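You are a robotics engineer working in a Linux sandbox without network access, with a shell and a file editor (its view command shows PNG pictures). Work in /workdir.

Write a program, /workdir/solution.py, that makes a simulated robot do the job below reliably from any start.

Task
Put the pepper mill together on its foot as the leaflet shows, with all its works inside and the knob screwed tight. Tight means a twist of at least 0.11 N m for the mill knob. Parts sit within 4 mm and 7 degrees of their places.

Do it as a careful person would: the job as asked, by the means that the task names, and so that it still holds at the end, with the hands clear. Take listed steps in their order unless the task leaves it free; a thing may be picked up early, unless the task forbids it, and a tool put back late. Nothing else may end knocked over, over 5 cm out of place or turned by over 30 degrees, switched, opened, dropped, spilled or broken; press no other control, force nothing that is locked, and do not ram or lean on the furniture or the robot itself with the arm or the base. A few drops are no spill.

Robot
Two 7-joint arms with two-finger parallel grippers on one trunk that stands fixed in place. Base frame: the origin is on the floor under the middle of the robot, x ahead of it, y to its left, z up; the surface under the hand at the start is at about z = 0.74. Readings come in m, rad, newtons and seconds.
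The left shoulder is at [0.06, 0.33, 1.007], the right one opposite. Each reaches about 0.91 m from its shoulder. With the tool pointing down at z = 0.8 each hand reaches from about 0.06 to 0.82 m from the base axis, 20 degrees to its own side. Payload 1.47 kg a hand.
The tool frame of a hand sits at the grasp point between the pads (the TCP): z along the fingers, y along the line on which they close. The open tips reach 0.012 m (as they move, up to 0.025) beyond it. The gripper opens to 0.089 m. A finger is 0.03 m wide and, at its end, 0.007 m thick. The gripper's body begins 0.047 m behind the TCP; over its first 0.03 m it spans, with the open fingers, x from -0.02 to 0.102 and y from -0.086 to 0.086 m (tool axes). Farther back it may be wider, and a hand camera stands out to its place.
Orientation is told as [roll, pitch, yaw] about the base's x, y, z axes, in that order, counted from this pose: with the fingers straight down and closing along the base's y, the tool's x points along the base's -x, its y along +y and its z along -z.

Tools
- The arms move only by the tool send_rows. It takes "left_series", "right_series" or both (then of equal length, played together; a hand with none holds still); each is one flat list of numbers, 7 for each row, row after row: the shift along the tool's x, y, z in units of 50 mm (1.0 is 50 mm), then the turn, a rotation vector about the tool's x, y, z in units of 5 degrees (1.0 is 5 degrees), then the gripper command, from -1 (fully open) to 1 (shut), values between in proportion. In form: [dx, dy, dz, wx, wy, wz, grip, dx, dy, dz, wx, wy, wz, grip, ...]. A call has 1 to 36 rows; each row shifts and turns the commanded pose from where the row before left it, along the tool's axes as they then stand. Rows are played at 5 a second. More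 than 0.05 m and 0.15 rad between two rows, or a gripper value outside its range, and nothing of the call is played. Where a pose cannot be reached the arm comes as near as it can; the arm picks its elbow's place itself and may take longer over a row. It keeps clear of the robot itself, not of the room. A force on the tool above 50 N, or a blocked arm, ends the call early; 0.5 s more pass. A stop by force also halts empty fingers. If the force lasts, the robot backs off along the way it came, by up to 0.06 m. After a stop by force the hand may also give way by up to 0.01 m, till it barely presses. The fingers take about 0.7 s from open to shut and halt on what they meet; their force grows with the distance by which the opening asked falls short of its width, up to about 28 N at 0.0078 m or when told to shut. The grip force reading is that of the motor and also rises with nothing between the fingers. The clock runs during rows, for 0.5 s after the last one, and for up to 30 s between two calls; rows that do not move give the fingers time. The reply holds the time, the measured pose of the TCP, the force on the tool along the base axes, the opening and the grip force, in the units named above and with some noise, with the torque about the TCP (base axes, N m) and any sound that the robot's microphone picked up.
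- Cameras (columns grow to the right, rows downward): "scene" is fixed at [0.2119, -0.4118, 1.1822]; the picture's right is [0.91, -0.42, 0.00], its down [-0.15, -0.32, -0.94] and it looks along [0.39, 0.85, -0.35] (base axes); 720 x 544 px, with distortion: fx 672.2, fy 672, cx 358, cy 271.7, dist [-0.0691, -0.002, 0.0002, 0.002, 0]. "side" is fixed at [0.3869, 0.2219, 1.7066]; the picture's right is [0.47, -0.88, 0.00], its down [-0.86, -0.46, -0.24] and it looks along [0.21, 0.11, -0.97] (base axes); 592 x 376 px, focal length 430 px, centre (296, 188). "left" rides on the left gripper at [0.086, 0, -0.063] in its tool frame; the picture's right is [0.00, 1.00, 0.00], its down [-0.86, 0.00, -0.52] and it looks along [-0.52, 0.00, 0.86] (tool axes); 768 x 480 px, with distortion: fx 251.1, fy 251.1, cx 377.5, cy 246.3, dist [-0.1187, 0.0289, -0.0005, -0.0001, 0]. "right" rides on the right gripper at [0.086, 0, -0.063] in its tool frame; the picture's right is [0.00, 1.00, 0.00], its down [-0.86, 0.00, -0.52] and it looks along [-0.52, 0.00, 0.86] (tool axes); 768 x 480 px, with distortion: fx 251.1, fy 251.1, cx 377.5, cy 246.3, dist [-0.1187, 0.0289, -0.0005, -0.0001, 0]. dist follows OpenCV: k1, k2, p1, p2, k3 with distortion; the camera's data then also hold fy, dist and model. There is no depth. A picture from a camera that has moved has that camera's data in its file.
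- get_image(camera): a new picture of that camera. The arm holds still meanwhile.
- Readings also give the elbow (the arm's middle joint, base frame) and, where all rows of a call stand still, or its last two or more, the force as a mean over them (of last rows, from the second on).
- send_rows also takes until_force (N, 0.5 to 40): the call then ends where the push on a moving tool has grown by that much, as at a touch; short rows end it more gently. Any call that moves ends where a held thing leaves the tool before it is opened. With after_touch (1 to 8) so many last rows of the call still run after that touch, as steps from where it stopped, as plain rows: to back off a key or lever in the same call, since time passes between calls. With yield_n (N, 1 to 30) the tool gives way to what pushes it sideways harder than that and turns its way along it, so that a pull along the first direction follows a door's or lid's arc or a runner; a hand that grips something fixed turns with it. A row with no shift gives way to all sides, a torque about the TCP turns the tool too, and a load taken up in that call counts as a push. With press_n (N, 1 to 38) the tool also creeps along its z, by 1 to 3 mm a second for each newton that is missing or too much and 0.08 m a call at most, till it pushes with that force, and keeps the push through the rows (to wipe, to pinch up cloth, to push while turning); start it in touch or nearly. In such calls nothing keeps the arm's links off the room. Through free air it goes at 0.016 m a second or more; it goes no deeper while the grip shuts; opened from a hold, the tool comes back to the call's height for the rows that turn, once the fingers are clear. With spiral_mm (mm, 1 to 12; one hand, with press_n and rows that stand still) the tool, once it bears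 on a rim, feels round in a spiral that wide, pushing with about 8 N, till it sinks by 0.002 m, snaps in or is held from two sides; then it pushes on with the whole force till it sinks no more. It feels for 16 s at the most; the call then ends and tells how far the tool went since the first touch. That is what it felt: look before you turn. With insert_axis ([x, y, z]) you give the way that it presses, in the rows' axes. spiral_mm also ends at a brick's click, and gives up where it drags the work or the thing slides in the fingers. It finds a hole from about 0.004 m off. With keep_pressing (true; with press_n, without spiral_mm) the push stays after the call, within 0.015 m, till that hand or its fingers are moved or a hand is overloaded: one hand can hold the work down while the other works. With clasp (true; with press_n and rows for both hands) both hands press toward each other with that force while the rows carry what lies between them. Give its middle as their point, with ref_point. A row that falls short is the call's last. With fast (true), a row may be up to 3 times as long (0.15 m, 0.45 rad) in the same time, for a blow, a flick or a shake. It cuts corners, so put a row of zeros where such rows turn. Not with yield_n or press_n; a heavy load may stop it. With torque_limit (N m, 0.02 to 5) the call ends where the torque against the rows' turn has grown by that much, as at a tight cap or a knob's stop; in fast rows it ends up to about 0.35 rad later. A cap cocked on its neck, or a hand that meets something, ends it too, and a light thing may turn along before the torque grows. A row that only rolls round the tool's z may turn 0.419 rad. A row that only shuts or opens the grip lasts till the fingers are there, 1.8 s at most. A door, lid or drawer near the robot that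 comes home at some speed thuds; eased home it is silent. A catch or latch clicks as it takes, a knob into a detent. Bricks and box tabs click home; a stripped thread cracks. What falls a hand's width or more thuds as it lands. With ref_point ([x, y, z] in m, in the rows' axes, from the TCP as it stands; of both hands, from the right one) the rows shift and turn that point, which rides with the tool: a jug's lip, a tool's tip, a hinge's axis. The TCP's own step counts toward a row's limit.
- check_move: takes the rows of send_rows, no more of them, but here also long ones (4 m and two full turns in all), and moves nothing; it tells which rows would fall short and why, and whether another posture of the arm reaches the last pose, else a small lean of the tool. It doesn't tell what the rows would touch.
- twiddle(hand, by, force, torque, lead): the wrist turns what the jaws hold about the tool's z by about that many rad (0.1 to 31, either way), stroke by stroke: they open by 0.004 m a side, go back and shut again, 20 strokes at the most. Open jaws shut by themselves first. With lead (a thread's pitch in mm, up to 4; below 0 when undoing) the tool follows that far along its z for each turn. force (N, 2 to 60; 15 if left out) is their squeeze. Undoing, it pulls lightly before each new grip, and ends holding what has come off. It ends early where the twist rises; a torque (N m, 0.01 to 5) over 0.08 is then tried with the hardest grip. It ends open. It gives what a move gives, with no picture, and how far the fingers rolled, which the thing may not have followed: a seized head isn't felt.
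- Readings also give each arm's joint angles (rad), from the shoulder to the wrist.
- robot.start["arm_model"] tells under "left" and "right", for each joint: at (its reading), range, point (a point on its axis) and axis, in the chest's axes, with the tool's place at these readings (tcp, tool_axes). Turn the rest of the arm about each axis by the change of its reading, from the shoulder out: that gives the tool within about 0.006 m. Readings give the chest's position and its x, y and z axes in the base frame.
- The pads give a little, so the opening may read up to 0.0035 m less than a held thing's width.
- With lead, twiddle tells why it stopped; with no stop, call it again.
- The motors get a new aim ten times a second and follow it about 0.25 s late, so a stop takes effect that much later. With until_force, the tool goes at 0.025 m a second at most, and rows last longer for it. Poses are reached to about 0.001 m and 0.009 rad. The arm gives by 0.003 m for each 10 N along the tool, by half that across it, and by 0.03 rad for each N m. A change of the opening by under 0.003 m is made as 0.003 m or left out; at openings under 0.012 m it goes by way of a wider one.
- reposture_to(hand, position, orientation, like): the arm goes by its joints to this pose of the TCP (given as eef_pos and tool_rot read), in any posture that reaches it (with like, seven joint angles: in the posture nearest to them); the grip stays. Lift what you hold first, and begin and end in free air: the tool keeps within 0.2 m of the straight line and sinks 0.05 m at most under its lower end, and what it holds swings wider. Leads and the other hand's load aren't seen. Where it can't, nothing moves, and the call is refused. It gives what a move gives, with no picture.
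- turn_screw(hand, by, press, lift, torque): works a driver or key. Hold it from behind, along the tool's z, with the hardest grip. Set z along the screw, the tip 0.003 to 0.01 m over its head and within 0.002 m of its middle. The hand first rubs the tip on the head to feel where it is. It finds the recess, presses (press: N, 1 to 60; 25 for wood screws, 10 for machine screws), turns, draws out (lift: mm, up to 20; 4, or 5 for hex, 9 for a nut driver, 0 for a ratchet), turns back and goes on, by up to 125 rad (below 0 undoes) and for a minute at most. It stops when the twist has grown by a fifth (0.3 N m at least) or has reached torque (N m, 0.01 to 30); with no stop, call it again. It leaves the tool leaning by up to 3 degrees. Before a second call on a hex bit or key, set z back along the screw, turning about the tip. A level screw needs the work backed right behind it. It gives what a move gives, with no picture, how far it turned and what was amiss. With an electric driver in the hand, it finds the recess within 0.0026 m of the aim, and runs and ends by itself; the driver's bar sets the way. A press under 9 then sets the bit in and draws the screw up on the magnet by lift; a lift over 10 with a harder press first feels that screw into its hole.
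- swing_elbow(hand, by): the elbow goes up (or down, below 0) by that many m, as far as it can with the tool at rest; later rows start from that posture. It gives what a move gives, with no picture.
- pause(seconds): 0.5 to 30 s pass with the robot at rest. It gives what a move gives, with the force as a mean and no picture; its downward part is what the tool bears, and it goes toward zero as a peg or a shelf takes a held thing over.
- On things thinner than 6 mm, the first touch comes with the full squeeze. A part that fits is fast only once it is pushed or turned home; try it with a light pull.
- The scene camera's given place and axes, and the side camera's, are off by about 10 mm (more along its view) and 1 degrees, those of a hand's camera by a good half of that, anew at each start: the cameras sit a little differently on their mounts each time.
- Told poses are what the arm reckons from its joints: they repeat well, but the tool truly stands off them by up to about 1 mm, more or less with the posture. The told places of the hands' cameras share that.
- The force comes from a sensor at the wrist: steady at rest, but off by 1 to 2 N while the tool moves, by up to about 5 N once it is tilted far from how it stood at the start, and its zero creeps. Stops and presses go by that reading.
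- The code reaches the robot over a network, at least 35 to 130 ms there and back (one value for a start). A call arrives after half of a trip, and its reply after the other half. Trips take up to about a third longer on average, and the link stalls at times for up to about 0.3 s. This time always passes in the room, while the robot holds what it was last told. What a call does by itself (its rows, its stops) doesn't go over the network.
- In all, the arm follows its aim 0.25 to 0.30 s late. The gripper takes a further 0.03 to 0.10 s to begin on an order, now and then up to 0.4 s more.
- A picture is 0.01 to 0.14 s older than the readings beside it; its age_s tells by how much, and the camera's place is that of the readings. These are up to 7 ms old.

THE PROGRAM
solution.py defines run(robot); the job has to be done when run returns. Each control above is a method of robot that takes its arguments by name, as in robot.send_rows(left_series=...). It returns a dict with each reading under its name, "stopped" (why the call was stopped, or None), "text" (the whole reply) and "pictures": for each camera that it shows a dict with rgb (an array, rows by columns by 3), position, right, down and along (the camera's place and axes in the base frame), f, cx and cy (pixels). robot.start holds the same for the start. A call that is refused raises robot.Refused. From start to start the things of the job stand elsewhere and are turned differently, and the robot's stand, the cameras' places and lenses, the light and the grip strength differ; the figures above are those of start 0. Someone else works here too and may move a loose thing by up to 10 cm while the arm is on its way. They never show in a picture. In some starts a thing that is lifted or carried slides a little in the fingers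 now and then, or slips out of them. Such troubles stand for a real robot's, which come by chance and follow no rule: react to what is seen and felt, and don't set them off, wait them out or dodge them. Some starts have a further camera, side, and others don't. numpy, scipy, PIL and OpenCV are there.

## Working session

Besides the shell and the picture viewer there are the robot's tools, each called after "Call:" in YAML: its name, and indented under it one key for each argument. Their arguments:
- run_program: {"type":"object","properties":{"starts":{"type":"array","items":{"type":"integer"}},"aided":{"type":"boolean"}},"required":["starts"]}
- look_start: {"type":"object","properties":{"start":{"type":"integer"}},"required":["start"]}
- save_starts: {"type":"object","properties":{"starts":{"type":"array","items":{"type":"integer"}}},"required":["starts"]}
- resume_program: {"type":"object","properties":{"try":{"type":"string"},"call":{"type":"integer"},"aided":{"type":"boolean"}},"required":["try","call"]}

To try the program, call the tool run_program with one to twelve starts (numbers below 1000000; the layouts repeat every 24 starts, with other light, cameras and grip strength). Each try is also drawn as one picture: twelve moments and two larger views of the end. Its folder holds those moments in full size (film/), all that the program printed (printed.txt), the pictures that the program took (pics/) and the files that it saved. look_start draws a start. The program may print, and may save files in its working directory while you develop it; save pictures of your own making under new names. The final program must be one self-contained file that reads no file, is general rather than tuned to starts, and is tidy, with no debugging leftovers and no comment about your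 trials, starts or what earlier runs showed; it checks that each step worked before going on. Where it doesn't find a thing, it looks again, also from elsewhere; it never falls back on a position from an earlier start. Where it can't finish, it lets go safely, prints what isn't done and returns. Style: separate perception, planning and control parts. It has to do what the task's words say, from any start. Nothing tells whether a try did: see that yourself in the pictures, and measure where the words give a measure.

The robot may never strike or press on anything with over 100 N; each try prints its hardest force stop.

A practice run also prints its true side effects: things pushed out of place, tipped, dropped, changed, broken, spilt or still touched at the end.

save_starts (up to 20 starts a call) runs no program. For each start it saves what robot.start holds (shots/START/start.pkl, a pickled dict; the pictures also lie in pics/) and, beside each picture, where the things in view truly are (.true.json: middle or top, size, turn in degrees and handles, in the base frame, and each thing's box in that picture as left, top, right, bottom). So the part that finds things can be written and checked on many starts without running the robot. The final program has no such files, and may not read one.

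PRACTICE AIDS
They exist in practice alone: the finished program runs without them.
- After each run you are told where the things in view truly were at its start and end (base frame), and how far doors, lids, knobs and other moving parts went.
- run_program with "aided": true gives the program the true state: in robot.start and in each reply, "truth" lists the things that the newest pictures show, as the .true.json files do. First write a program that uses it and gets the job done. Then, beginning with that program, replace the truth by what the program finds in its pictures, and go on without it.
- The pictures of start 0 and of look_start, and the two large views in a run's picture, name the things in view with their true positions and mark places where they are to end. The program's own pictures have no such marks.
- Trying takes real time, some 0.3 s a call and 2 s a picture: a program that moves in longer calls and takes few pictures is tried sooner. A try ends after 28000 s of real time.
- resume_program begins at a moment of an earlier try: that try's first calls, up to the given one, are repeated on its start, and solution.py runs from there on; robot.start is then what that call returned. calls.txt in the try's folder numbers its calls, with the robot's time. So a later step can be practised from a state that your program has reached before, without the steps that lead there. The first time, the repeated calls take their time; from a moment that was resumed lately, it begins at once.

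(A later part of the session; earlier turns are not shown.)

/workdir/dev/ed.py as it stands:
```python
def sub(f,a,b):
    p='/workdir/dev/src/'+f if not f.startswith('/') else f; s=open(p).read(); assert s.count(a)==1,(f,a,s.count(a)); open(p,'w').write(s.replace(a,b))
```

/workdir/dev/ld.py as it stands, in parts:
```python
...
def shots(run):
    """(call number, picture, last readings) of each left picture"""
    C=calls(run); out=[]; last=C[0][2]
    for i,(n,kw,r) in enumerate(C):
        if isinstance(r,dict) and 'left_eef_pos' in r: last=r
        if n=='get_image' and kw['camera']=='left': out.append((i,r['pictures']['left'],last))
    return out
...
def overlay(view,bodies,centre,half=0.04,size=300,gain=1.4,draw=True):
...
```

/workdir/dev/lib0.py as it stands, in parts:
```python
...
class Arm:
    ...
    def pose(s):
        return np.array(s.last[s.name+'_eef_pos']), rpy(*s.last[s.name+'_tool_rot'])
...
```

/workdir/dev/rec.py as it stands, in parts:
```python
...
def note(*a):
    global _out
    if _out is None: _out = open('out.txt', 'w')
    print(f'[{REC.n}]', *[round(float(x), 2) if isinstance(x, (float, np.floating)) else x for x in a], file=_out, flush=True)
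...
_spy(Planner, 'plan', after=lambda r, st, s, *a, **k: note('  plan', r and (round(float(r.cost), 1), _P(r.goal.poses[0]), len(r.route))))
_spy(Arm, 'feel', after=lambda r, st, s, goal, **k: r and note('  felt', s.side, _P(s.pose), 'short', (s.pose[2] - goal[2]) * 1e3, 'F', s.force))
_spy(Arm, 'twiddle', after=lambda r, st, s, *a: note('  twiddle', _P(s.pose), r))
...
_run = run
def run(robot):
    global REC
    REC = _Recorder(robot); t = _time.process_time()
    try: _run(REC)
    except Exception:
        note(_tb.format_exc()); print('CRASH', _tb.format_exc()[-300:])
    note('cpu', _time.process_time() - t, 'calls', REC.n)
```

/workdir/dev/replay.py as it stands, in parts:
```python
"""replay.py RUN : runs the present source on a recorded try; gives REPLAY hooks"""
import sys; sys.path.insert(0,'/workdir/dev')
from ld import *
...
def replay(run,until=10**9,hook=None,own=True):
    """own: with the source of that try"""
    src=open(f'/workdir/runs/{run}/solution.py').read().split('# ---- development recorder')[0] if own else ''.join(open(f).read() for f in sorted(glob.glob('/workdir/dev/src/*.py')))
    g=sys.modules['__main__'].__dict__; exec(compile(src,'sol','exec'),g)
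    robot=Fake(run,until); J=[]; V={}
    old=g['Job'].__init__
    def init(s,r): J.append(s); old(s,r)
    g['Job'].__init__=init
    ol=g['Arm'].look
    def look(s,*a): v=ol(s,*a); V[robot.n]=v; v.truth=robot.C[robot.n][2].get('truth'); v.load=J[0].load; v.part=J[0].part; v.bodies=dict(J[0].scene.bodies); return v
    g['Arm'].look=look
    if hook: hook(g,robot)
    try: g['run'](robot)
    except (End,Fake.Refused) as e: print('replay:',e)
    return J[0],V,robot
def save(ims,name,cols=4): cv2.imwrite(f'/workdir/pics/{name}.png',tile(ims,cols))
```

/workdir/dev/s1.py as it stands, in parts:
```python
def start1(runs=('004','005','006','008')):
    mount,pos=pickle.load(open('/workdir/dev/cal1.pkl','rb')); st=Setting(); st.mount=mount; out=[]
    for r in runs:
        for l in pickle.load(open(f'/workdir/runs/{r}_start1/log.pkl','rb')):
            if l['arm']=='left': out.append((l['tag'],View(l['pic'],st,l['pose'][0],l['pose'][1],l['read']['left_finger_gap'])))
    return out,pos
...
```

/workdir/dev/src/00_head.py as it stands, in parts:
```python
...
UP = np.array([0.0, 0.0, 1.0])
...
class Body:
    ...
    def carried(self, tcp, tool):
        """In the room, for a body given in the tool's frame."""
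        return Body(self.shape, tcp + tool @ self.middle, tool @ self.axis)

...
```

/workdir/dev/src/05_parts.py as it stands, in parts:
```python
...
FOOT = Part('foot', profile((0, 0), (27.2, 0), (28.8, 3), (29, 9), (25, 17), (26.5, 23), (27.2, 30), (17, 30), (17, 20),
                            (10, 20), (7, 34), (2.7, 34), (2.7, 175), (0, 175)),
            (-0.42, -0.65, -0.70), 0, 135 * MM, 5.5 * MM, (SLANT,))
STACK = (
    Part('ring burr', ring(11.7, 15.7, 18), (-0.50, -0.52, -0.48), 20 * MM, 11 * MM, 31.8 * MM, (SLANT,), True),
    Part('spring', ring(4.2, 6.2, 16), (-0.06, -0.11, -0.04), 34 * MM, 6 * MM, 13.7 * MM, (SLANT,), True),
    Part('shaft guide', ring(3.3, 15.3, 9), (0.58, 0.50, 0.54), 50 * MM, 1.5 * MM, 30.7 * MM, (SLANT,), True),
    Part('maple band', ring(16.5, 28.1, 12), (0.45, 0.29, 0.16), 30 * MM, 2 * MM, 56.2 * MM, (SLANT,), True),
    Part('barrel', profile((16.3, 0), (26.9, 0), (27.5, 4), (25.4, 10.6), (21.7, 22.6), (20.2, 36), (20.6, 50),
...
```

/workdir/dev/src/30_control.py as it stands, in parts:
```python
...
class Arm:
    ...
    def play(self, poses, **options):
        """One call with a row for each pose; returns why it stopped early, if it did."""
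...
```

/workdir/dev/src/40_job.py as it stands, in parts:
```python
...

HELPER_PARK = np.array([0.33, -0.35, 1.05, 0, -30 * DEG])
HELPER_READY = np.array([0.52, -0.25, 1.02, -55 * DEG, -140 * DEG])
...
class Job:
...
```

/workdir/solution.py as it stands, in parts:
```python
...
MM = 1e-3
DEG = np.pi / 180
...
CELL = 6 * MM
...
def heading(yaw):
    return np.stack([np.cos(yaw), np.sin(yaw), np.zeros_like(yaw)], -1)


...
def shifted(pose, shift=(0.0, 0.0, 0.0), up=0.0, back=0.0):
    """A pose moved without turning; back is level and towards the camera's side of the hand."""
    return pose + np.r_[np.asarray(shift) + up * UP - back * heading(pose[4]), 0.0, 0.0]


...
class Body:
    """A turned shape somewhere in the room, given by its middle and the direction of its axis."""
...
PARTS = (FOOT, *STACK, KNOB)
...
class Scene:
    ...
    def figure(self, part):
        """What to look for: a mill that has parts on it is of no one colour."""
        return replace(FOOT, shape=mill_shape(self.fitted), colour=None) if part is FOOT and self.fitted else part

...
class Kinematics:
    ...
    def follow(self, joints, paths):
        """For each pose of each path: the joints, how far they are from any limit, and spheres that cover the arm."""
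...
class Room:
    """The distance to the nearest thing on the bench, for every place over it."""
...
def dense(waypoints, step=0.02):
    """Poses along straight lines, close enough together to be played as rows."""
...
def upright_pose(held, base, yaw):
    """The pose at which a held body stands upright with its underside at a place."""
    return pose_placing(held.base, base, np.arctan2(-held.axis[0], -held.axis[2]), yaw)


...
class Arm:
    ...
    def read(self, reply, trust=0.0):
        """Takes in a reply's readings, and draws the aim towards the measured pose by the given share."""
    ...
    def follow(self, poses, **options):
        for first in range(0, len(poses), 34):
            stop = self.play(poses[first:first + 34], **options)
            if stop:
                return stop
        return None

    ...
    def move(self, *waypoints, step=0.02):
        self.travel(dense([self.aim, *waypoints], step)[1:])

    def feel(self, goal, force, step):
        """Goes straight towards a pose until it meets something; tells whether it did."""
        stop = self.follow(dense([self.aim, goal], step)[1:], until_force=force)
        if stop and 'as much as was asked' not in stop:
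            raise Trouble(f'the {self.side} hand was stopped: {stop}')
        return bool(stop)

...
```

Call:
run_program:
  starts: [0]
  aided: true

```text
start 0: the program ran to its end; ended at 308 s after 152 calls; force stops 0; side effects: mill band is still touched; picture: runs/015_start0/film.png
truly, at the start (base frame, m): mill foot middle [0.503, 0.34, 0.827], turned -74.0 degrees; ring burr middle [0.756, 0.231, 0.749], turned -83.0 degrees; mill spring middle [0.672, 0.323, 0.748], turned -67.0 degrees; shaft guide middle [0.571, 0.276, 0.744], turned 179.0 degrees; maple band middle [0.747, 0.375, 0.746], turned 28.0 degrees; mill barrel middle [0.542, 0.134, 0.775], turned -126.0 degrees; mill collar middle [0.635, 0.074, 0.748], turned -151.0 degrees; drive disc middle [0.624, 0.305, 0.744], turned -75.0 degrees; mill head middle [0.633, 0.518, 0.759], turned -94.0 degrees; brass spacer middle [0.686, 0.256, 0.744], turned 31.0 degrees; mill knob middle [0.648, 0.187, 0.75], turned 121.0 degrees; cork collar middle [0.58, -0.118, 0.744], turned -90.0 degrees; clamp knob middle [0.555, -0.21, 0.749], turned -90.0 degrees; rim pad middle [0.73, -0.128, 0.744], turned -90.0 degrees; clamp knob middle [0.555, -0.276, 0.749], turned -90.0 degrees; tea light holder middle [0.61, 0.667, 0.749], turned -90.0 degrees
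truly, at the end (base frame, m): mill foot middle [0.534, 0.225, 0.827], turned -59.0 degrees; ring burr middle [0.535, 0.225, 0.769], turned -120.0 degrees; shaft guide middle [0.534, 0.226, 0.794], turned -76.0 degrees; maple band middle [0.535, 0.225, 0.783], turned -7.0 degrees; mill barrel middle [0.542, 0.134, 0.775], turned -126.0 degrees; mill collar middle [0.635, 0.074, 0.748], turned -151.0 degrees; drive disc middle [0.624, 0.305, 0.744], turned -75.0 degrees; mill head middle [0.633, 0.518, 0.759], turned -94.0 degrees; brass spacer middle [0.686, 0.256, 0.744], turned 31.0 degrees; mill knob middle [0.648, 0.187, 0.75], turned 121.0 degrees; pepper mill leaflet middle [0.872, 0.294, 0.887], turned -90.0 degrees; cork collar middle [0.58, -0.118, 0.744], turned -90.0 degrees; clamp knob middle [0.555, -0.276, 0.749], turned -90.0 degrees; clamp knob middle [0.555, -0.21, 0.749], turned -90.0 degrees; rim pad middle [0.73, -0.128, 0.744], turned -90.0 degrees; tea light holder middle [0.61, 0.667, 0.749], turned -90.0 degrees
truly, parts that move: gift box inner wall turns from 90 (shut) to 0 (open) degrees: 0 at the start, 0 to 0 on the way, 0 at the end
the maple band does not go down to its seat
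```

```bash
cd /workdir; cut -c1-200 runs/015_start0/out.txt | head -120
```

```text
[15]   plan (0.1, array([ 511.8,  332.7,  982.5,   38. , -223.8]), 10)
[15] take foot
[18]   locate foot [503.7 339.2] by [-1.4 -0.   0. ] like 0.68
[21]   locate foot [503.8 339.1] by [ 0.1 -0.1  1.1] like 0.66
[24]   load [37.   0.3 62.1] gap 5.7
[24]   plan (0.1, array([ 538. ,  219.8,  927.7,   38. , -207.7]), 6)
[27]   felt left [ 538.2  220.   898.9   38.  -207.5] short 5.25 F [0.1 0.3 0. ]
[29]   plan (0.8, array([ 755.3,  227.3,  830.1,   38. , -313.2]), 29)
[29] take ring burr
[32]   locate ring burr [757.5 231.3] by [-0.1  1.6  0. ] like 0.52
[35]   locate ring burr [757.2 230.9] by [-0.3 -0.4  0.6] like 0.53
[38]   load [15.7  0.3 25.6] gap 31.6
[38]   plan (0.5, array([ 511.8,  219.7,  977.3,   38. , -347.7]), 23)
[40]   locate foot [532.2 224.7] by [2.2 0.7 0. ] like 0.64
[46]   felt left [ 528.7  223.   799.    37.9 -347.8] short 6.74 F [ 0.4  0.2 -0.3]
[46]   over seat 1.73
[49]   locate foot [534.4 224.8] by [2.2 0.1 0. ] like 0.65
[49]   plan (0.5, array([ 671.2,  322. ,  828.4,   38. , -355.7]), 28)
[49] take spring
[52]   locate spring [673.2 321.8] by [-1.5 -0.4  0. ] like 0.49
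[55]   locate spring [672.9 321.9] by [-0.4  0.1  0.2] like 0.49
[58]   load [13.7  0.4 22.6] gap 13.5
[58]   plan (0.4, array([ 521. ,  212. ,  972.7,   38.1, -317.5]), 20)
[60]   locate foot [532.1 224.9] by [-2.3  0.1  0. ] like 0.69
[66]   felt left [ 530.7  222.6  807.    38.2 -317.4] short 5.33 F [-0.2  0.6 -0.5]
[66]   over seat 0.34
[69]   locate foot [533.6 226.2] by [1.6 1.3 0. ] like 0.73
[69]   plan None
[69]   plan (2.4, array([ 572.7,  274.8,  817.1,    0. , -281.1]), 27)
[69] take shaft guide
[72]   locate shaft guide [572.1 275.5] by [-0.6  0.7  0. ] like 0.76
[75]   locate shaft guide [571.8 275.6] by [-0.3  0.1  0.2] like 0.74
[78]   load [ 0.4  0.4 21.9] gap 30.8
[78]   plan (0.6, array([ 536.3,  356.5,  794.8,    0.1, -251.9]), 14)
[81]   felt left [ 536.4  356.1  765.2    0.1 -251.9] short 4.32 F [-0.3 -0.3  0.4]
[83]   plan (0.2, array([ 538.1,  353.4,  821.1,   38. , -231.9]), 8)
[83] take shaft guide
[86]   locate shaft guide [535.3 356.7] by [-0.7  0.7  0. ] like 0.68
[89]   locate shaft guide [535.7 356. ] by [ 0.4 -0.7  0.6] like 0.7
[92]   load [13.4  1.5 20.5] gap 30.5
[92]   plan (0.6, array([ 545.3,  239. ,  967.4,   37.8, -137.4]), 28)
[94]   locate foot [532.9 223.8] by [-0.7 -2.4  0. ] like 0.7
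[100]   felt left [ 534.1  226.9  818.1   37.9 -137.5] short 5.71 F [ 0.3 -0.3  0.1]
[100]   over seat 0.71
[103]   locate foot [532.5 224.4] by [-0.4  0.7  0. ] like 0.69
[103]   plan (1.6, array([747.5, 374.7, 821.7,  38. , -51.4]), 15)
[103] take maple band
[106]   locate maple band [748.6 374.5] by [0.2 0.9 0. ] like 0.58
[109]   locate maple band [748.2 375.1] by [-0.4  0.6  0.8] like 0.46
[112]   load [11.8  0.4 17.9] gap 56.7
[112]   plan (0.5, array([531.5, 241.5, 965.9,  37.9, -87.6]), 24)
[114]   locate foot [534.4 225.3] by [1.9 0.8 0. ] like 0.7
[118]   felt left [534.4 224.8 825.2  37.9 -87.3] short 23.38 F [-1.   0.8  5. ]
[118]   over seat 29.37
[121]   felt left [536.8 225.9 825.6  37.9 -87.3] short 17.4 F [0.2 0.4 0.8]
[121]   over seat 29.77
[125]   felt left [535.8 228.5 805.3  37.9 -87.3] short 3.48 F [ 0.   0.3 -0.3]
[125]   over seat 9.47
[128]   felt left [538.4 229.  804.9  37.9 -87.3] short 3.08 F [0.2 0.6 0. ]
[128]   over seat 9.07
[131]   felt left [537.  230.6 805.   37.9 -87.3] short 3.18 F [ 0.3  0.1 -0.1]
[131]   over seat 9.17
[136]   felt left [535.3 230.4 802.5  37.9 -87.3] short 11.68 F [ 0.6  0.3 -0.1]
[136]   over seat 6.67
[141]   felt left [532.6 228.6 800.4  37.9 -87.8] short 9.58 F [0.  0.4 0.1]
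[141]   over seat 4.58
[146]   felt left [534.1 227.1 800.   37.9 -87.3] short 9.18 F [0.2 0.4 0.4]
[146]   over seat 4.18
[151]   felt left [536.2 227.1 799.9  37.9 -87.8] short 9.08 F [ 0.2  0.  -0.5]
[151]   over seat 4.07
[152] TROUBLE the maple band does not go down to its seat
[152] cpu 13.43 calls 152
```

```bash
cd /workdir; cat > /tmp/a.py <<'E'
import sys; sys.path.insert(0,'/workdir/dev')
from replay import *
J,V,R=replay('015_start0')
ims=[]
for n in (103,106,109,111,114):
    if n not in V: continue
    v=V[n]; B=[v.load.carried(v.tcp,v.tool)] if v.load else [v.bodies.get(STACK[3])]
    if n==103: B=[v.bodies[FOOT]]; c=v.bodies[FOOT].base+0.03*UP
    else: c=B[0].middle
    ims.append(overlay(v,B,c,size=400,half=0.045))
    print(n,[(t['name'],t['centre'],t['tilt']) for t in v.truth if t['name'] in('maple band','mill foot','shaft guide')],B[0].middle*1e3)
v=V[114]; ims.append(overlay(v,[v.bodies[FOOT]],v.bodies[FOOT].base+0.03*UP,size=400,half=0.05))
save(ims,'a',3)
for n in range(115,153): r=R.C[n][2]; print(n,r['left_eef_pos'],r['left_contact_force'],r['left_wrist_torque'],r['left_finger_gap'],bool(r['stopped']))
E
python3 /tmp/a.py; ls runs/015_start0/film
```

```text
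the maple band does not go down to its seat
103 [('mill foot', [0.532, 0.226, 0.827], 0), ('shaft guide', [0.532, 0.227, 0.794], 0), ('maple band', [0.747, 0.375, 0.746], 0)] [532.91 223.78 825.97]
106 [('mill foot', [0.532, 0.226, 0.827], 0), ('shaft guide', [0.532, 0.227, 0.794], 0), ('maple band', [0.747, 0.375, 0.746], 0)] [748.39 373.56 744.47]
109 [('mill foot', [0.532, 0.226, 0.827], 0), ('shaft guide', [0.532, 0.227, 0.794], 0), ('maple band', [0.747, 0.375, 0.746], 0)] [748.61 374.49 744.47]
111 [('mill foot', [0.532, 0.226, 0.827], 0), ('shaft guide', [0.532, 0.227, 0.794], 0), ('maple band', [0.748, 0.375, 0.746], 0)] [748.17 375.12 745.24]
114 [('mill foot', [0.532, 0.226, 0.827], 0), ('shaft guide', [0.532, 0.227, 0.794], 0), ('maple band', [0.53, 0.239, 0.944], 0)] [532.14 239.   944.35]
115 [0.5333, 0.2274, 0.961] [0.7, 0.0, -0.4] [-0.01, 0.08, -0.06] 0.0567 False
116 [0.5333, 0.2277, 0.9441] [0.2, 0.2, -0.5] [-0.03, 0.01, -0.03] 0.0567 False
117 [0.5333, 0.2266, 0.9244] [0.2, -0.1, -0.2] [0.02, 0.01, -0.03] 0.0567 False
118 [0.5335, 0.2249, 0.8249] [0.1, 0.5, 0.1] [-0.03, 0.02, 0.0] 0.0567 True
119 [0.5331, 0.2249, 0.8281] [0.1, 0.1, -0.5] [-0.02, 0.01, -0.02] 0.0567 False
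120 [0.5358, 0.2256, 0.8281] [-0.1, -0.2, -0.5] [0.0, -0.01, 0.01] 0.0567 False
121 [0.5359, 0.226, 0.8253] [0.2, 0.4, 0.8] [-0.05, 0.05, -0.05] 0.0567 True
122 [0.5359, 0.226, 0.8284] [0.2, 0.1, -0.6] [-0.04, 0.02, -0.02] 0.0567 False
123 [0.5348, 0.2277, 0.8283] [0.0, 0.0, -0.7] [-0.03, -0.01, -0.01] 0.0567 False
124 [0.5344, 0.2284, 0.8082] [0.3, -0.1, -0.5] [0.0, 0.05, -0.05] 0.0567 False
125 [0.5349, 0.2286, 0.805] [0.0, 0.3, -0.3] [-0.03, 0.0, -0.01] 0.0567 True
126 [0.5347, 0.2285, 0.8078] [-0.3, 0.1, -0.5] [-0.02, 0.0, -0.01] 0.0567 False
127 [0.5371, 0.2286, 0.8077] [-0.2, 0.1, -0.4] [-0.02, 0.04, -0.03] 0.0567 False
128 [0.5375, 0.2291, 0.8046] [0.2, 0.6, 0.0] [-0.06, 0.02, -0.03] 0.0567 True
129 [0.5372, 0.2288, 0.8077] [0.0, 0.4, -0.3] [-0.04, 0.02, -0.03] 0.0567 False
130 [0.5361, 0.2307, 0.8075] [0.3, 0.1, -0.8] [-0.06, 0.04, -0.04] 0.0567 False
131 [0.5361, 0.2307, 0.8047] [0.3, 0.1, -0.1] [-0.02, 0.04, -0.04] 0.0567 True
132 [0.5362, 0.2307, 0.8076] [0.0, 0.2, -0.8] [-0.08, 0.0, -0.01] 0.0567 False
133 [0.534, 0.2306, 0.8074] [0.4, 0.0, -0.4] [-0.04, 0.03, -0.04] 0.0567 False
134 [0.5343, 0.2308, 0.8035] [-1.2, 0.5, 4.6] [-0.11, 0.04, -0.06] 0.0567 False
135 [0.5345, 0.2308, 0.8034] [-0.7, 0.3, 4.5] [-0.07, 0.05, -0.07] 0.0567 False
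136 [0.5344, 0.2305, 0.8022] [0.6, 0.3, -0.1] [-0.04, 0.03, -0.05] 0.0567 True
137 [0.533, 0.2306, 0.8053] [0.1, 0.2, -0.4] [-0.02, 0.0, -0.02] 0.0567 False
138 [0.5327, 0.229, 0.8052] [0.3, 0.5, -0.4] [-0.06, 0.01, -0.03] 0.0567 False
139 [0.5331, 0.2292, 0.802] [1.0, 0.1, -0.5] [-0.06, 0.01, -0.03] 0.0567 False
140 [0.5316, 0.2288, 0.8021] [0.2, 0.5, -0.9] [-0.08, -0.03, 0.0] 0.0567 False
141 [0.5317, 0.2287, 0.8001] [0.0, 0.4, 0.1] [-0.04, 0.0, 0.01] 0.0567 True
142 [0.5319, 0.2286, 0.8032] [0.1, 0.1, -0.4] [-0.02, 0.02, -0.02] 0.0567 False
143 [0.5332, 0.227, 0.8032] [0.1, 0.6, -0.4] [-0.07, 0.01, -0.04] 0.0567 False
144 [0.533, 0.2272, 0.802] [0.1, 0.1, -0.5] [-0.03, 0.02, -0.02] 0.0567 False
145 [0.533, 0.2272, 0.802] [0.2, 0.2, -0.3] [-0.02, 0.03, -0.04] 0.0567 False
146 [0.5332, 0.2272, 0.7997] [0.2, 0.4, 0.4] [-0.02, 0.02, -0.03] 0.0567 True
147 [0.5333, 0.227, 0.803] [0.2, 0.2, -0.9] [-0.08, 0.01, -0.01] 0.0567 False
148 [0.5352, 0.2271, 0.8031] [-1.1, 0.5, -0.6] [-0.05, -0.02, 0.03] 0.0567 False
149 [0.5351, 0.2271, 0.802] [-0.4, 0.2, -0.5] [-0.03, -0.05, 0.03] 0.0567 False
150 [0.5351, 0.2271, 0.8021] [-0.3, 0.2, -0.6] [-0.04, -0.06, 0.03] 0.0567 False
151 [0.5353, 0.2272, 0.7996] [0.2, 0.0, -0.5] [-0.02, 0.01, -0.01] 0.0567 True
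152 [0.5352, 0.2272, 0.8029] [0.4, 0.2, -0.4] [-0.02, 0.04, -0.04] 0.0567 False
00_0s.png
01_21s.png
02_45s.png
03_66s.png
04_88s.png
05_113s.png
06_126s.png
07_150s.png
08_182s.png
09_226s.png
10_270s.png
11_308s.png
```

View /workdir/pics/a.png

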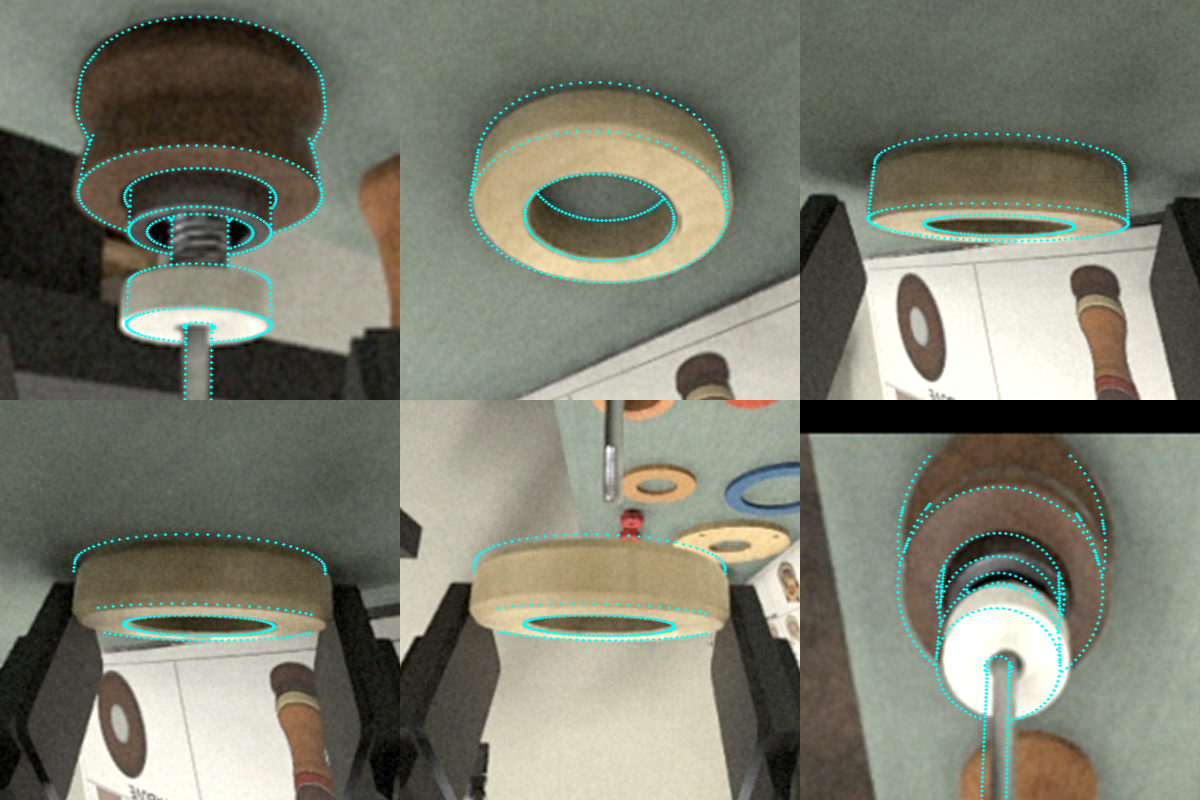

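View /workdir/runs/015_start0/film.png

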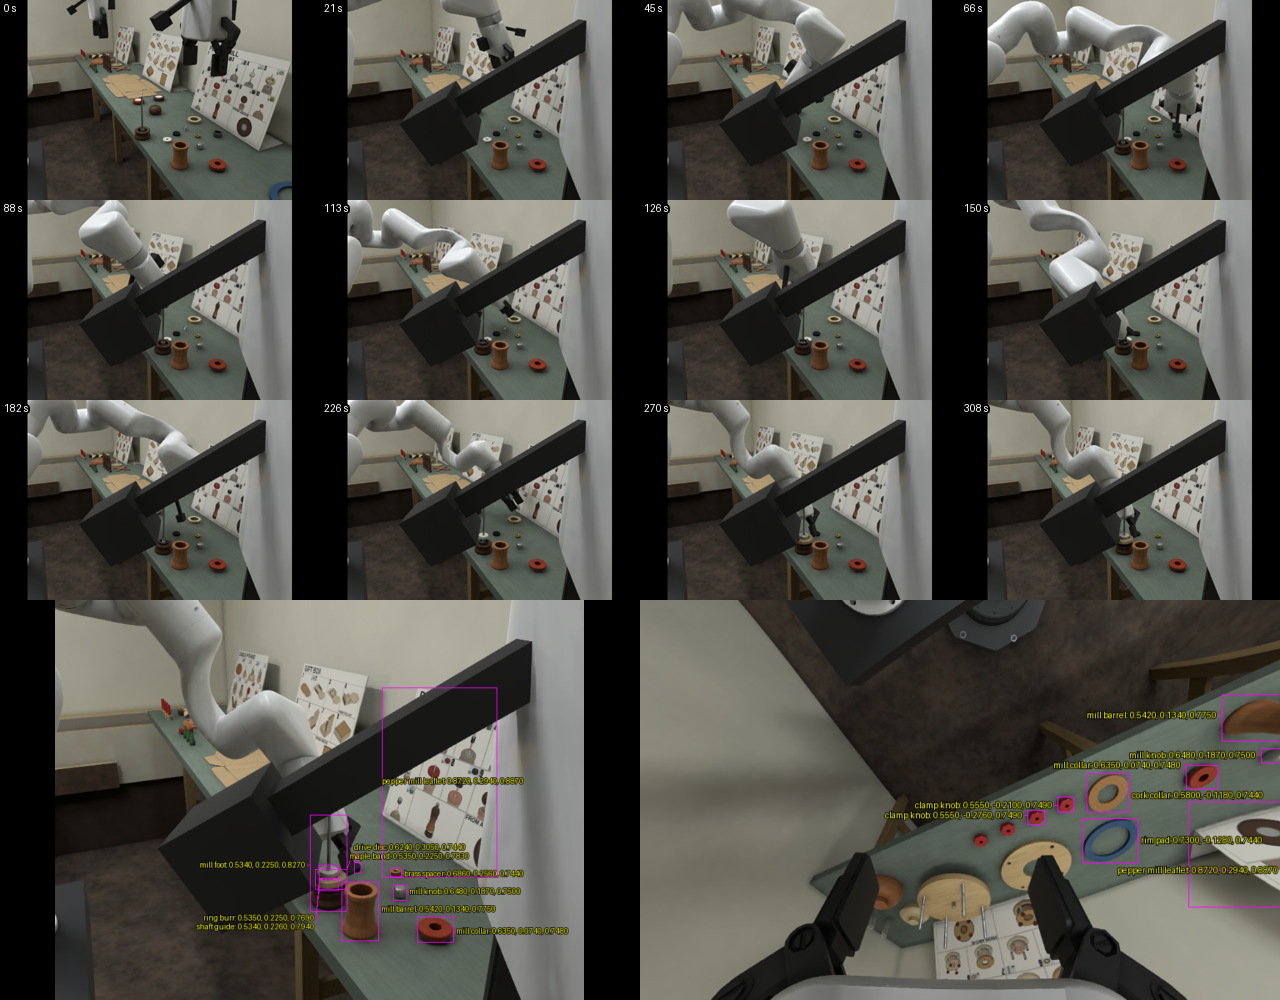

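```bash
cd /workdir; cat > dev/mkresume.py <<'E'
"""mkresume.py RUN CALL EXP.py : solution.py = present source + the job's state at that call + experiment(job, robot)"""
import sys; sys.path.insert(0,'/workdir/dev')
from replay import *
import base64,zlib
run_,n,exp=sys.argv[1],int(sys.argv[2]),sys.argv[3]
J,V,R=replay(run_,n); s=J.scene
st=dict(mount=s.setting.mount,bench=s.setting.bench,tint=s.setting.tint,fitted=[p.name for p in s.fitted],bodies={p.name:(b.middle,b.axis) for p,b in s.bodies.items()},
  part=J.part and J.part.name,load=J.load and (J.load.middle,J.load.axis),room=(J.room.top,(J.room.fixed==0).sum(2).astype(np.uint8)),
  arms=[(a.offset,a.pose[4],a.command) for a in (J.hand,J.helper)])
blob=base64.b64encode(zlib.compress(pickle.dumps(st))).decode()
src=''.join(open(f).read() for f in sorted(glob.glob('/workdir/dev/src/*.py')))
src+=f'''
def run(robot):
    import base64,zlib,pickle
    st=pickle.loads(zlib.decompress(base64.b64decode({blob!r}))); PD={{p.name:p for p in PARTS}}
    robot.start=dict(robot.start)
    job=Job(robot); s=job.scene; s.setting.mount,s.setting.bench,s.setting.tint=st['mount'],st['bench'],st['tint']
    s.fitted=[PD[n] for n in st['fitted']]; s.bodies={{PD[n]:Body(s.figure(PD[n]).shape,*b) for n,b in st['bodies'].items()}}
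    if st['part']: job.part=PD[st['part']]; job.load=Body(job.part.shape,*st['load'])
    job.room=Room(st['bench'],st['room'][0],st['room'][1]*CELL-1e-9)
    for a,(off,yaw,cmd) in zip((job.hand,job.helper),st['arms']): a.offset,a.pose[4],a.command=off,yaw,cmd; a.read(robot.start,trust=1)
    experiment(job,robot)
'''+open(exp).read()+open('/workdir/dev/rec.py').read()
open('/workdir/solution.py','w').write(src)
E
cat > /tmp/e.py <<'E'
def experiment(job,robot):
    h=job.hand; yaw=h.aim[4]; c=job.scene.foot_base; ax=np.array([heading(yaw),heading(yaw+np.pi/2)])
    def at(o,z): return upright_pose(job.load,c+np.array(o)@ax*MM+z*MM*UP,yaw)
    def now(): return (job.load.carried(h.pose[:3],h.axes).base-c)@np.vstack([ax,UP]).T*1e3
    def tr(v=None):
        r=robot.get_image(camera='left'); return [(t['name'][-5:],t['centre'],t['tilt']) for t in r['truth'] if t['name'] in('maple band','mill foot','shaft guide','ring burr')]
    def probe(o,z):
        h.move(at(o,z+2.5),step=5*MM); p=now(); hit=h.follow(dense([h.aim,at(o,z-3)],0.4*MM)[1:],until_force=2); q=now()
        h.move(shifted(h.aim,up=(z+2.5-q[2])*MM),step=2*MM); note('probe',o,p[:2],'HIT' if hit else 'pass',q); return not hit
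    h.move(at((0,0),63),step=0.01); note(now(),tr())
    ok=[]
    for o in [(-2,-1),(-1,-1),(0,-1),(1,-1),(-3,-1),(-2,-2),(-1,-2),(0,-2),(-2,0),(-1,0),(0,0),(-1,-3),(-3,-2)]:
        if probe(o,59): ok.append(o); note(tr())
    if not ok: return
    m=np.mean(ok,0); note('centre',m); h.move(at(m,62)); note(now(),tr())
    if h.feel(at(m,42),3,MM): return
    note(now(),tr())
    for o in [(0,0),(1,0),(-1,0),(0,1),(0,-1),(1,1),(-1,-1),(1,-1),(-1,1)]:
        if probe(m+o,38): note(tr())
    note(now(),tr())
E
python3 dev/mkresume.py 015_start0 117 /tmp/e.py; python3 - <<'E'
import sys; sys.path.insert(0,'/workdir/dev')
from ed import sub
sub('40_job.py',"HELPER_PARK = np.array([0.33, -0.35, 1.05, 0, -30 * DEG])","HELPER_PARK = np.array([0.36, -0.56, 1.05, 0, -60 * DEG])")
E
```

```text
replay: end
```

Call:
resume_program:
  try: "015_start0"
  call: 117
  aided: true

```text
start 0: the program ran to its end; ended at 339 s after 53 calls; force stops 0; side effects: mill band is still touched; picture: runs/016_start0/film.png
truly, at the start (base frame, m): mill foot middle [0.503, 0.34, 0.827], turned -74.0 degrees; ring burr middle [0.756, 0.231, 0.749], turned -83.0 degrees; mill spring middle [0.672, 0.323, 0.748], turned -67.0 degrees; shaft guide middle [0.571, 0.276, 0.744], turned 179.0 degrees; maple band middle [0.747, 0.375, 0.746], turned 28.0 degrees; mill barrel middle [0.542, 0.134, 0.775], turned -126.0 degrees; mill collar middle [0.635, 0.074, 0.748], turned -151.0 degrees; drive disc middle [0.624, 0.305, 0.744], turned -75.0 degrees; mill head middle [0.633, 0.518, 0.759], turned -94.0 degrees; brass spacer middle [0.686, 0.256, 0.744], turned 31.0 degrees; mill knob middle [0.648, 0.187, 0.75], turned 121.0 degrees; cork collar middle [0.58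, -0.118, 0.744], turned -90.0 degrees; clamp knob middle [0.555, -0.21, 0.749], turned -90.0 degrees; rim pad middle [0.73, -0.128, 0.744], turned -90.0 degrees; clamp knob middle [0.555, -0.276, 0.749], turned -90.0 degrees; tea light holder middle [0.61, 0.667, 0.749], turned -90.0 degrees
truly, at the end (base frame, m): mill foot middle [0.532, 0.225, 0.827], turned -57.0 degrees; ring burr middle [0.533, 0.225, 0.769], turned -117.0 degrees; mill spring middle [0.533, 0.225, 0.782], turned -28.0 degrees; shaft guide middle [0.532, 0.226, 0.794], turned -58.0 degrees; maple band middle [0.533, 0.225, 0.787], turned -7.0 degrees; mill barrel middle [0.542, 0.134, 0.775], turned -126.0 degrees; mill collar middle [0.635, 0.074, 0.748], turned -151.0 degrees; drive disc middle [0.624, 0.305, 0.744], turned -75.0 degrees; mill head middle [0.633, 0.518, 0.759], turned -94.0 degrees; brass spacer middle [0.686, 0.256, 0.744], turned 31.0 degrees; mill knob middle [0.648, 0.187, 0.75], turned 121.0 degrees; pepper mill leaflet middle [0.872, 0.294, 0.887], turned -90.0 degrees; cork collar middle [0.58, -0.118, 0.744], turned -90.0 degrees; clamp knob middle [0.555, -0.276, 0.749], turned -90.0 degrees; clamp knob middle [0.555, -0.21, 0.749], turned -90.0 degrees; rim pad middle [0.73, -0.128, 0.744], turned -90.0 degrees
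truly, parts that move: gift box inner wall turns from 90 (shut) to 0 (open) degrees: 0 at the start, 0 to 0 on the way, 0 at the end
CRASH 
  File "solution.py", line 1320, in experiment
    if h.feel(at(m,42),3,MM): return
       ~~~~~~^^^^^^^^^^^^^^^
  File "solution.py", line 1360, in new
    if after: after(r, state, *a, **k)
              ~~~~~^^^^^^^^^^^^^^^^^^^
TypeError: <lambda>() takes 4 positional arguments but 6 were given
```

```bash
cd /workdir; cut -c1-200 runs/016_start0/out.txt | head -120
```

```text
[2] [ 0.3  0.  62.6] [(' foot', [0.532, 0.226, 0.827], 0), (' burr', [0.533, 0.226, 0.769], 0), ('guide', [0.532, 0.227, 0.794], 0), (' band', [0.533, 0.225, 0.807], 0)]
[5] probe (-2, -1) [-1.7 -1.2] pass [-1.5 -1.2 56.4]
[6] [(' foot', [0.532, 0.226, 0.827], 0), (' burr', [0.533, 0.226, 0.769], 0), ('guide', [0.532, 0.227, 0.794], 0), (' band', [0.532, 0.227, 0.806], 0)]
[9] probe (-1, -1) [-0.4 -0.6] pass [-0.5 -0.8 56.7]
[10] [(' foot', [0.532, 0.226, 0.827], 0), (' burr', [0.533, 0.226, 0.769], 0), ('guide', [0.532, 0.227, 0.794], 0), (' band', [0.532, 0.226, 0.806], 0)]
[13] probe (0, -1) [ 0.6 -1.2] pass [-0.1 -0.9 55.9]
[14] [(' foot', [0.532, 0.226, 0.827], 0), (' burr', [0.533, 0.226, 0.769], 0), ('guide', [0.532, 0.225, 0.794], 0), (' band', [0.532, 0.225, 0.806], 0)]
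[17] probe (1, -1) [ 1.2 -0.5] pass [ 0.8 -1.  57.4]
[18] [(' foot', [0.532, 0.225, 0.827], 0), (' burr', [0.533, 0.225, 0.769], 0), ('guide', [0.532, 0.224, 0.794], 0), (' band', [0.532, 0.224, 0.805], 0)]
[21] probe (-3, -1) [-2.8 -0.4] HIT [-2.4 -0.2 60.2]
[24] probe (-2, -2) [-2.  -1.8] HIT [-1.1 -1.7 59.3]
[27] probe (-1, -2) [-1.2 -2. ] pass [-0.8 -2.2 57.2]
[28] [(' foot', [0.532, 0.225, 0.827], 0), (' burr', [0.533, 0.225, 0.769], 0), ('guide', [0.532, 0.225, 0.794], 0), (' band', [0.531, 0.226, 0.805], 0)]
[31] probe (0, -2) [ 0.2 -2.5] pass [ 0.6 -1.8 56.1]
[32] [(' foot', [0.532, 0.225, 0.827], 0), (' burr', [0.533, 0.225, 0.769], 0), ('guide', [0.532, 0.225, 0.794], 0), (' band', [0.531, 0.224, 0.806], 0)]
[35] probe (-2, 0) [-1.8 -0.1] pass [-1.6 -0.2 56.1]
[36] [(' foot', [0.532, 0.225, 0.827], 0), (' burr', [0.533, 0.225, 0.769], 0), ('guide', [0.532, 0.226, 0.794], 0), (' band', [0.533, 0.227, 0.806], 0)]
[39] probe (-1, 0) [0.1 0.2] pass [-1.1  0.1 56. ]
[40] [(' foot', [0.532, 0.225, 0.827], 0), (' burr', [0.533, 0.225, 0.769], 0), ('guide', [0.532, 0.225, 0.794], 0), (' band', [0.533, 0.226, 0.806], 0)]
[43] probe (0, 0) [-0.3 -0.4] pass [ 0.2  0.6 56.9]
[44] [(' foot', [0.532, 0.225, 0.827], 0), (' burr', [0.533, 0.225, 0.769], 0), ('guide', [0.533, 0.225, 0.794], 0), (' band', [0.532, 0.225, 0.806], 0)]
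[47] probe (-1, -3) [-0.7 -3.2] HIT [-0.9 -2.9 59.5]
[50] probe (-3, -2) [-2.2 -1.9] HIT [-2.9 -1.6 60. ]
[50] centre [-0.7 -0.9]
[52] [-0.6 -1.6 61.8] [(' foot', [0.532, 0.225, 0.827], 0), (' burr', [0.533, 0.225, 0.769], 0), ('guide', [0.532, 0.226, 0.794], 0), (' band', [0.531, 0.226, 0.806], 0)]
[53] Traceback (most recent call last):
  File "solution.py", line 1377, in run
    try: _run(REC)
         ~~~~^^^^^
  File "solution.py", line 1304, in run
    experiment(job,robot)
    ~~~~~~~~~~^^^^^^^^^^^
  File "solution.py", line 1320, in experiment
    if h.feel(at(m,42),3,MM): return
       ~~~~~~^^^^^^^^^^^^^^^
  File "solution.py", line 1360, in new
    if after: after(r, state, *a, **k)
              ~~~~~^^^^^^^^^^^^^^^^^^^
TypeError: <lambda>() takes 4 positional arguments but 6 were given

[53] cpu 0.56 calls 53
```

```bash
cd /workdir; sed -i 's/after=lambda r, st, s, goal, \*\*k: r and/after=lambda r, st, s, goal, *a, **k: r and/' dev/rec.py; cat > /tmp/e.py <<'E'
def experiment(job,robot):
    h=job.hand; yaw=h.aim[4]; c=job.scene.foot_base+np.array([-1.2,0.7,0])*MM; ax=np.array([heading(yaw),heading(yaw+np.pi/2)])
    def at(o,z): return upright_pose(job.load,c+np.array(o)@ax*MM+z*MM*UP,yaw)
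    def now(): return (job.load.carried(h.pose[:3],h.axes).base-c)@np.vstack([ax,UP]).T*1e3
    def tr(v=None):
        r=robot.get_image(camera='left'); return [(t['name'][-4:],np.array(t['centre'])*1e3,t['tilt']) for t in r['truth'] if t['name'] in('maple band','mill foot','ring burr')]
    def stir(o,z,F):
        h.move(at(o,z+3),step=5*MM); hit=h.feel(at(o,z-3),2,0.4*MM); q=now()
        if hit:
            k=np.arange(1,35); r=np.sqrt(k/34)*3.2*MM; a=np.sqrt(k/34)*2*np.pi*2.5
            t0=robot.get_image(camera='left')
            stop=h.play(h.aim+np.c_[r[:,None]*heading(a),0*k,0*k],press_n=F,insert_axis=(-UP@h.aim_axes).tolist())
            note('stirred',stop,now(),h.force,tr())
        note('trial',o,z,F,'HIT' if hit else 'pass',q)
        h.move(shifted(h.aim,up=(z+3-now()[2])*MM),step=2*MM); note(tr())
    h.move(at((0,0),63),step=0.01); note(now(),tr())
    for o,F in [((3,0),2),((0,3),3),((-3,0),2)]: stir(o,59,F)
    h.move(at((0,0),63))
    while h.feel(at((0,0),43),2,0.6*MM): h.move(shifted(h.aim,up=3*MM)); c=c+np.random.normal(size=3)*[1,1,0]*0.5*MM
    for o,F in [((2,0),2),((0,2),3),((-2,0),2),((0,-2),3)]: stir(o,38,F)
E
python3 dev/mkresume.py 015_start0 117 /tmp/e.py
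```

```text
replay: end
```

Call:
resume_program:
  try: "015_start0"
  call: 117
  aided: true

```text
start 0: the program ran to its end; ended at 350 s after 50 calls; force stops 0; side effects: mill band is still touched; picture: runs/017_start0/film.png
truly, at the start (base frame, m): mill foot middle [0.503, 0.34, 0.827], turned -74.0 degrees; ring burr middle [0.756, 0.231, 0.749], turned -83.0 degrees; mill spring middle [0.672, 0.323, 0.748], turned -67.0 degrees; shaft guide middle [0.571, 0.276, 0.744], turned 179.0 degrees; maple band middle [0.747, 0.375, 0.746], turned 28.0 degrees; mill barrel middle [0.542, 0.134, 0.775], turned -126.0 degrees; mill collar middle [0.635, 0.074, 0.748], turned -151.0 degrees; drive disc middle [0.624, 0.305, 0.744], turned -75.0 degrees; mill head middle [0.633, 0.518, 0.759], turned -94.0 degrees; brass spacer middle [0.686, 0.256, 0.744], turned 31.0 degrees; mill knob middle [0.648, 0.187, 0.75], turned 121.0 degrees; cork collar middle [0.58, -0.118, 0.744], turned -90.0 degrees; clamp knob middle [0.555, -0.21, 0.749], turned -90.0 degrees; rim pad middle [0.73, -0.128, 0.744], turned -90.0 degrees; clamp knob middle [0.555, -0.276, 0.749], turned -90.0 degrees; tea light holder middle [0.61, 0.667, 0.749], turned -90.0 degrees
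truly, at the end (base frame, m): mill foot middle [0.527, 0.227, 0.827], turned -58.0 degrees; ring burr middle [0.527, 0.227, 0.769], turned -127.0 degrees; shaft guide middle [0.527, 0.227, 0.794], turned -59.0 degrees; maple band middle [0.527, 0.226, 0.785], turned -8.0 degrees; mill barrel middle [0.542, 0.134, 0.775], turned -126.0 degrees; mill collar middle [0.635, 0.074, 0.748], turned -151.0 degrees; drive disc middle [0.624, 0.305, 0.744], turned -75.0 degrees; brass spacer middle [0.686, 0.256, 0.744], turned 31.0 degrees; mill knob middle [0.648, 0.187, 0.75], turned 121.0 degrees; pepper mill leaflet middle [0.872, 0.294, 0.887], turned -90.0 degrees; cork collar middle [0.58, -0.118, 0.744], turned -90.0 degrees; clamp knob middle [0.555, -0.276, 0.749], turned -90.0 degrees; clamp knob middle [0.555, -0.21, 0.749], turned -90.0 degrees; rim pad middle [0.73, -0.128, 0.744], turned -90.0 degrees
```

```bash
cd /workdir; cut -c1-250 runs/017_start0/out.txt | sed 's/array//g' | head -120
```

```text
[2] [-0.4  0.5 62.8] [('foot', ([532., 226., 827.]), 0), ('burr', ([533., 226., 769.]), 0), ('band', ([532., 226., 807.]), 0)]
[4]   felt left [533.1 224.7 826.1  37.9 -87.3] short 4.28 F [0.4 0.1 0.2]
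[7] stirred None [ 1.7 -2.  39.4] [0.8 1.  2.6] [('foot', ([532., 224., 827.]), 0), ('burr', ([533., 224., 769.]), 0), ('band', ([530., 224., 784.]), 0)]
[7] trial (3, 0) 59 2 HIT [ 3.   0.2 60.3]
[9] [('foot', ([532., 224., 827.]), 0), ('burr', ([533., 224., 769.]), 0), ('band', ([528., 223., 806.]), 0)]
[11]   felt left [534.7 226.3 824.7  37.9 -87.3] short 2.88 F [0.  0.3 0.1]
[14] stirred None [-0.2 -0.  39.1] [0.5 1.  2.4] [('foot', ([534., 225., 827.]), 0), ('burr', ([534., 225., 769.]), 0), ('band', ([532., 226., 784.]), 1)]
[14] trial (0, 3) 59 3 HIT [ 1.4  1.9 58.9]
[16] [('foot', ([534., 225., 827.]), 0), ('burr', ([533., 225., 769.]), 0), ('band', ([531., 225., 806.]), 1)]
[18] trial (-3, 0) 59 2 pass [-2.  -0.3 55.3]
[20] [('foot', ([534., 225., 827.]), 0), ('burr', ([533., 225., 769.]), 0), ('band', ([531., 228., 806.]), 1)]
[24]   felt left [532.5 225.7 805.3  38.1 -87.2] short 4.48 F [ 0.1  0.4 -0.1]
[27] stirred None [ 1.1 -3.  31.2] [1.1 2.  2.4] [('foot', ([530., 225., 828.]), 0), ('burr', ([530., 225., 769.]), 0), ('band', ([529., 225., 776.]), 0)]
[27] trial (2, 0) 38 2 HIT [ 2.  -0.5 39.5]
[29] [('foot', ([529., 224., 827.]), 0), ('burr', ([528., 224., 769.]), 0), ('band', ([528., 223., 784.]), 0)]
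[31]   felt left [534.  226.9 805.1  38.2 -87.7] short 4.28 F [ 0.3  0.4 -0.2]
[34] stirred None [-0.8 -1.  39.3] [0.6 1.1 3. ] [('foot', ([529., 224., 827.]), 0), ('burr', ([528., 224., 769.]), 0), ('band', ([531., 227., 784.]), 0)]
[34] trial (0, 2) 38 3 HIT [ 0.9  1.3 39.3]
[36] [('foot', ([529., 224., 827.]), 0), ('burr', ([528., 224., 769.]), 0), ('band', ([530., 226., 785.]), 0)]
[38]   felt left [532.  228.7 804.9  37.9 -87.2] short 4.08 F [ 0.2  0.1 -0.1]
[41] stirred None [-1.2 -4.4 39.2] [-0.3  1.3  1.7] [('foot', ([531., 225., 827.]), 0), ('burr', ([531., 225., 769.]), 0), ('band', ([527., 227., 784.]), 0)]
[41] trial (-2, 0) 38 2 HIT [-1.1 -0.8 39.1]
[43] [('foot', ([531., 225., 827.]), 0), ('burr', ([531., 225., 769.]), 0), ('band', ([527., 227., 785.]), 0)]
[45]   felt left [531.5 227.9 804.1  37.5 -87.7] short 3.28 F [ 0.1  0.6 -0.5]
[48] stirred None [-2.2 -4.3 31.5] [1.  1.6 2.9] [('foot', ([529., 228., 828.]), 0), ('burr', ([528., 228., 769.]), 0), ('band', ([528., 228., 776.]), 0)]
[48] trial (0, -2) 38 3 HIT [-0.5 -1.2 38.3]
[50] [('foot', ([527., 227., 827.]), 0), ('burr', ([527., 227., 769.]), 0), ('band', ([527., 226., 785.]), 0)]
[50] cpu 0.7 calls 50
```

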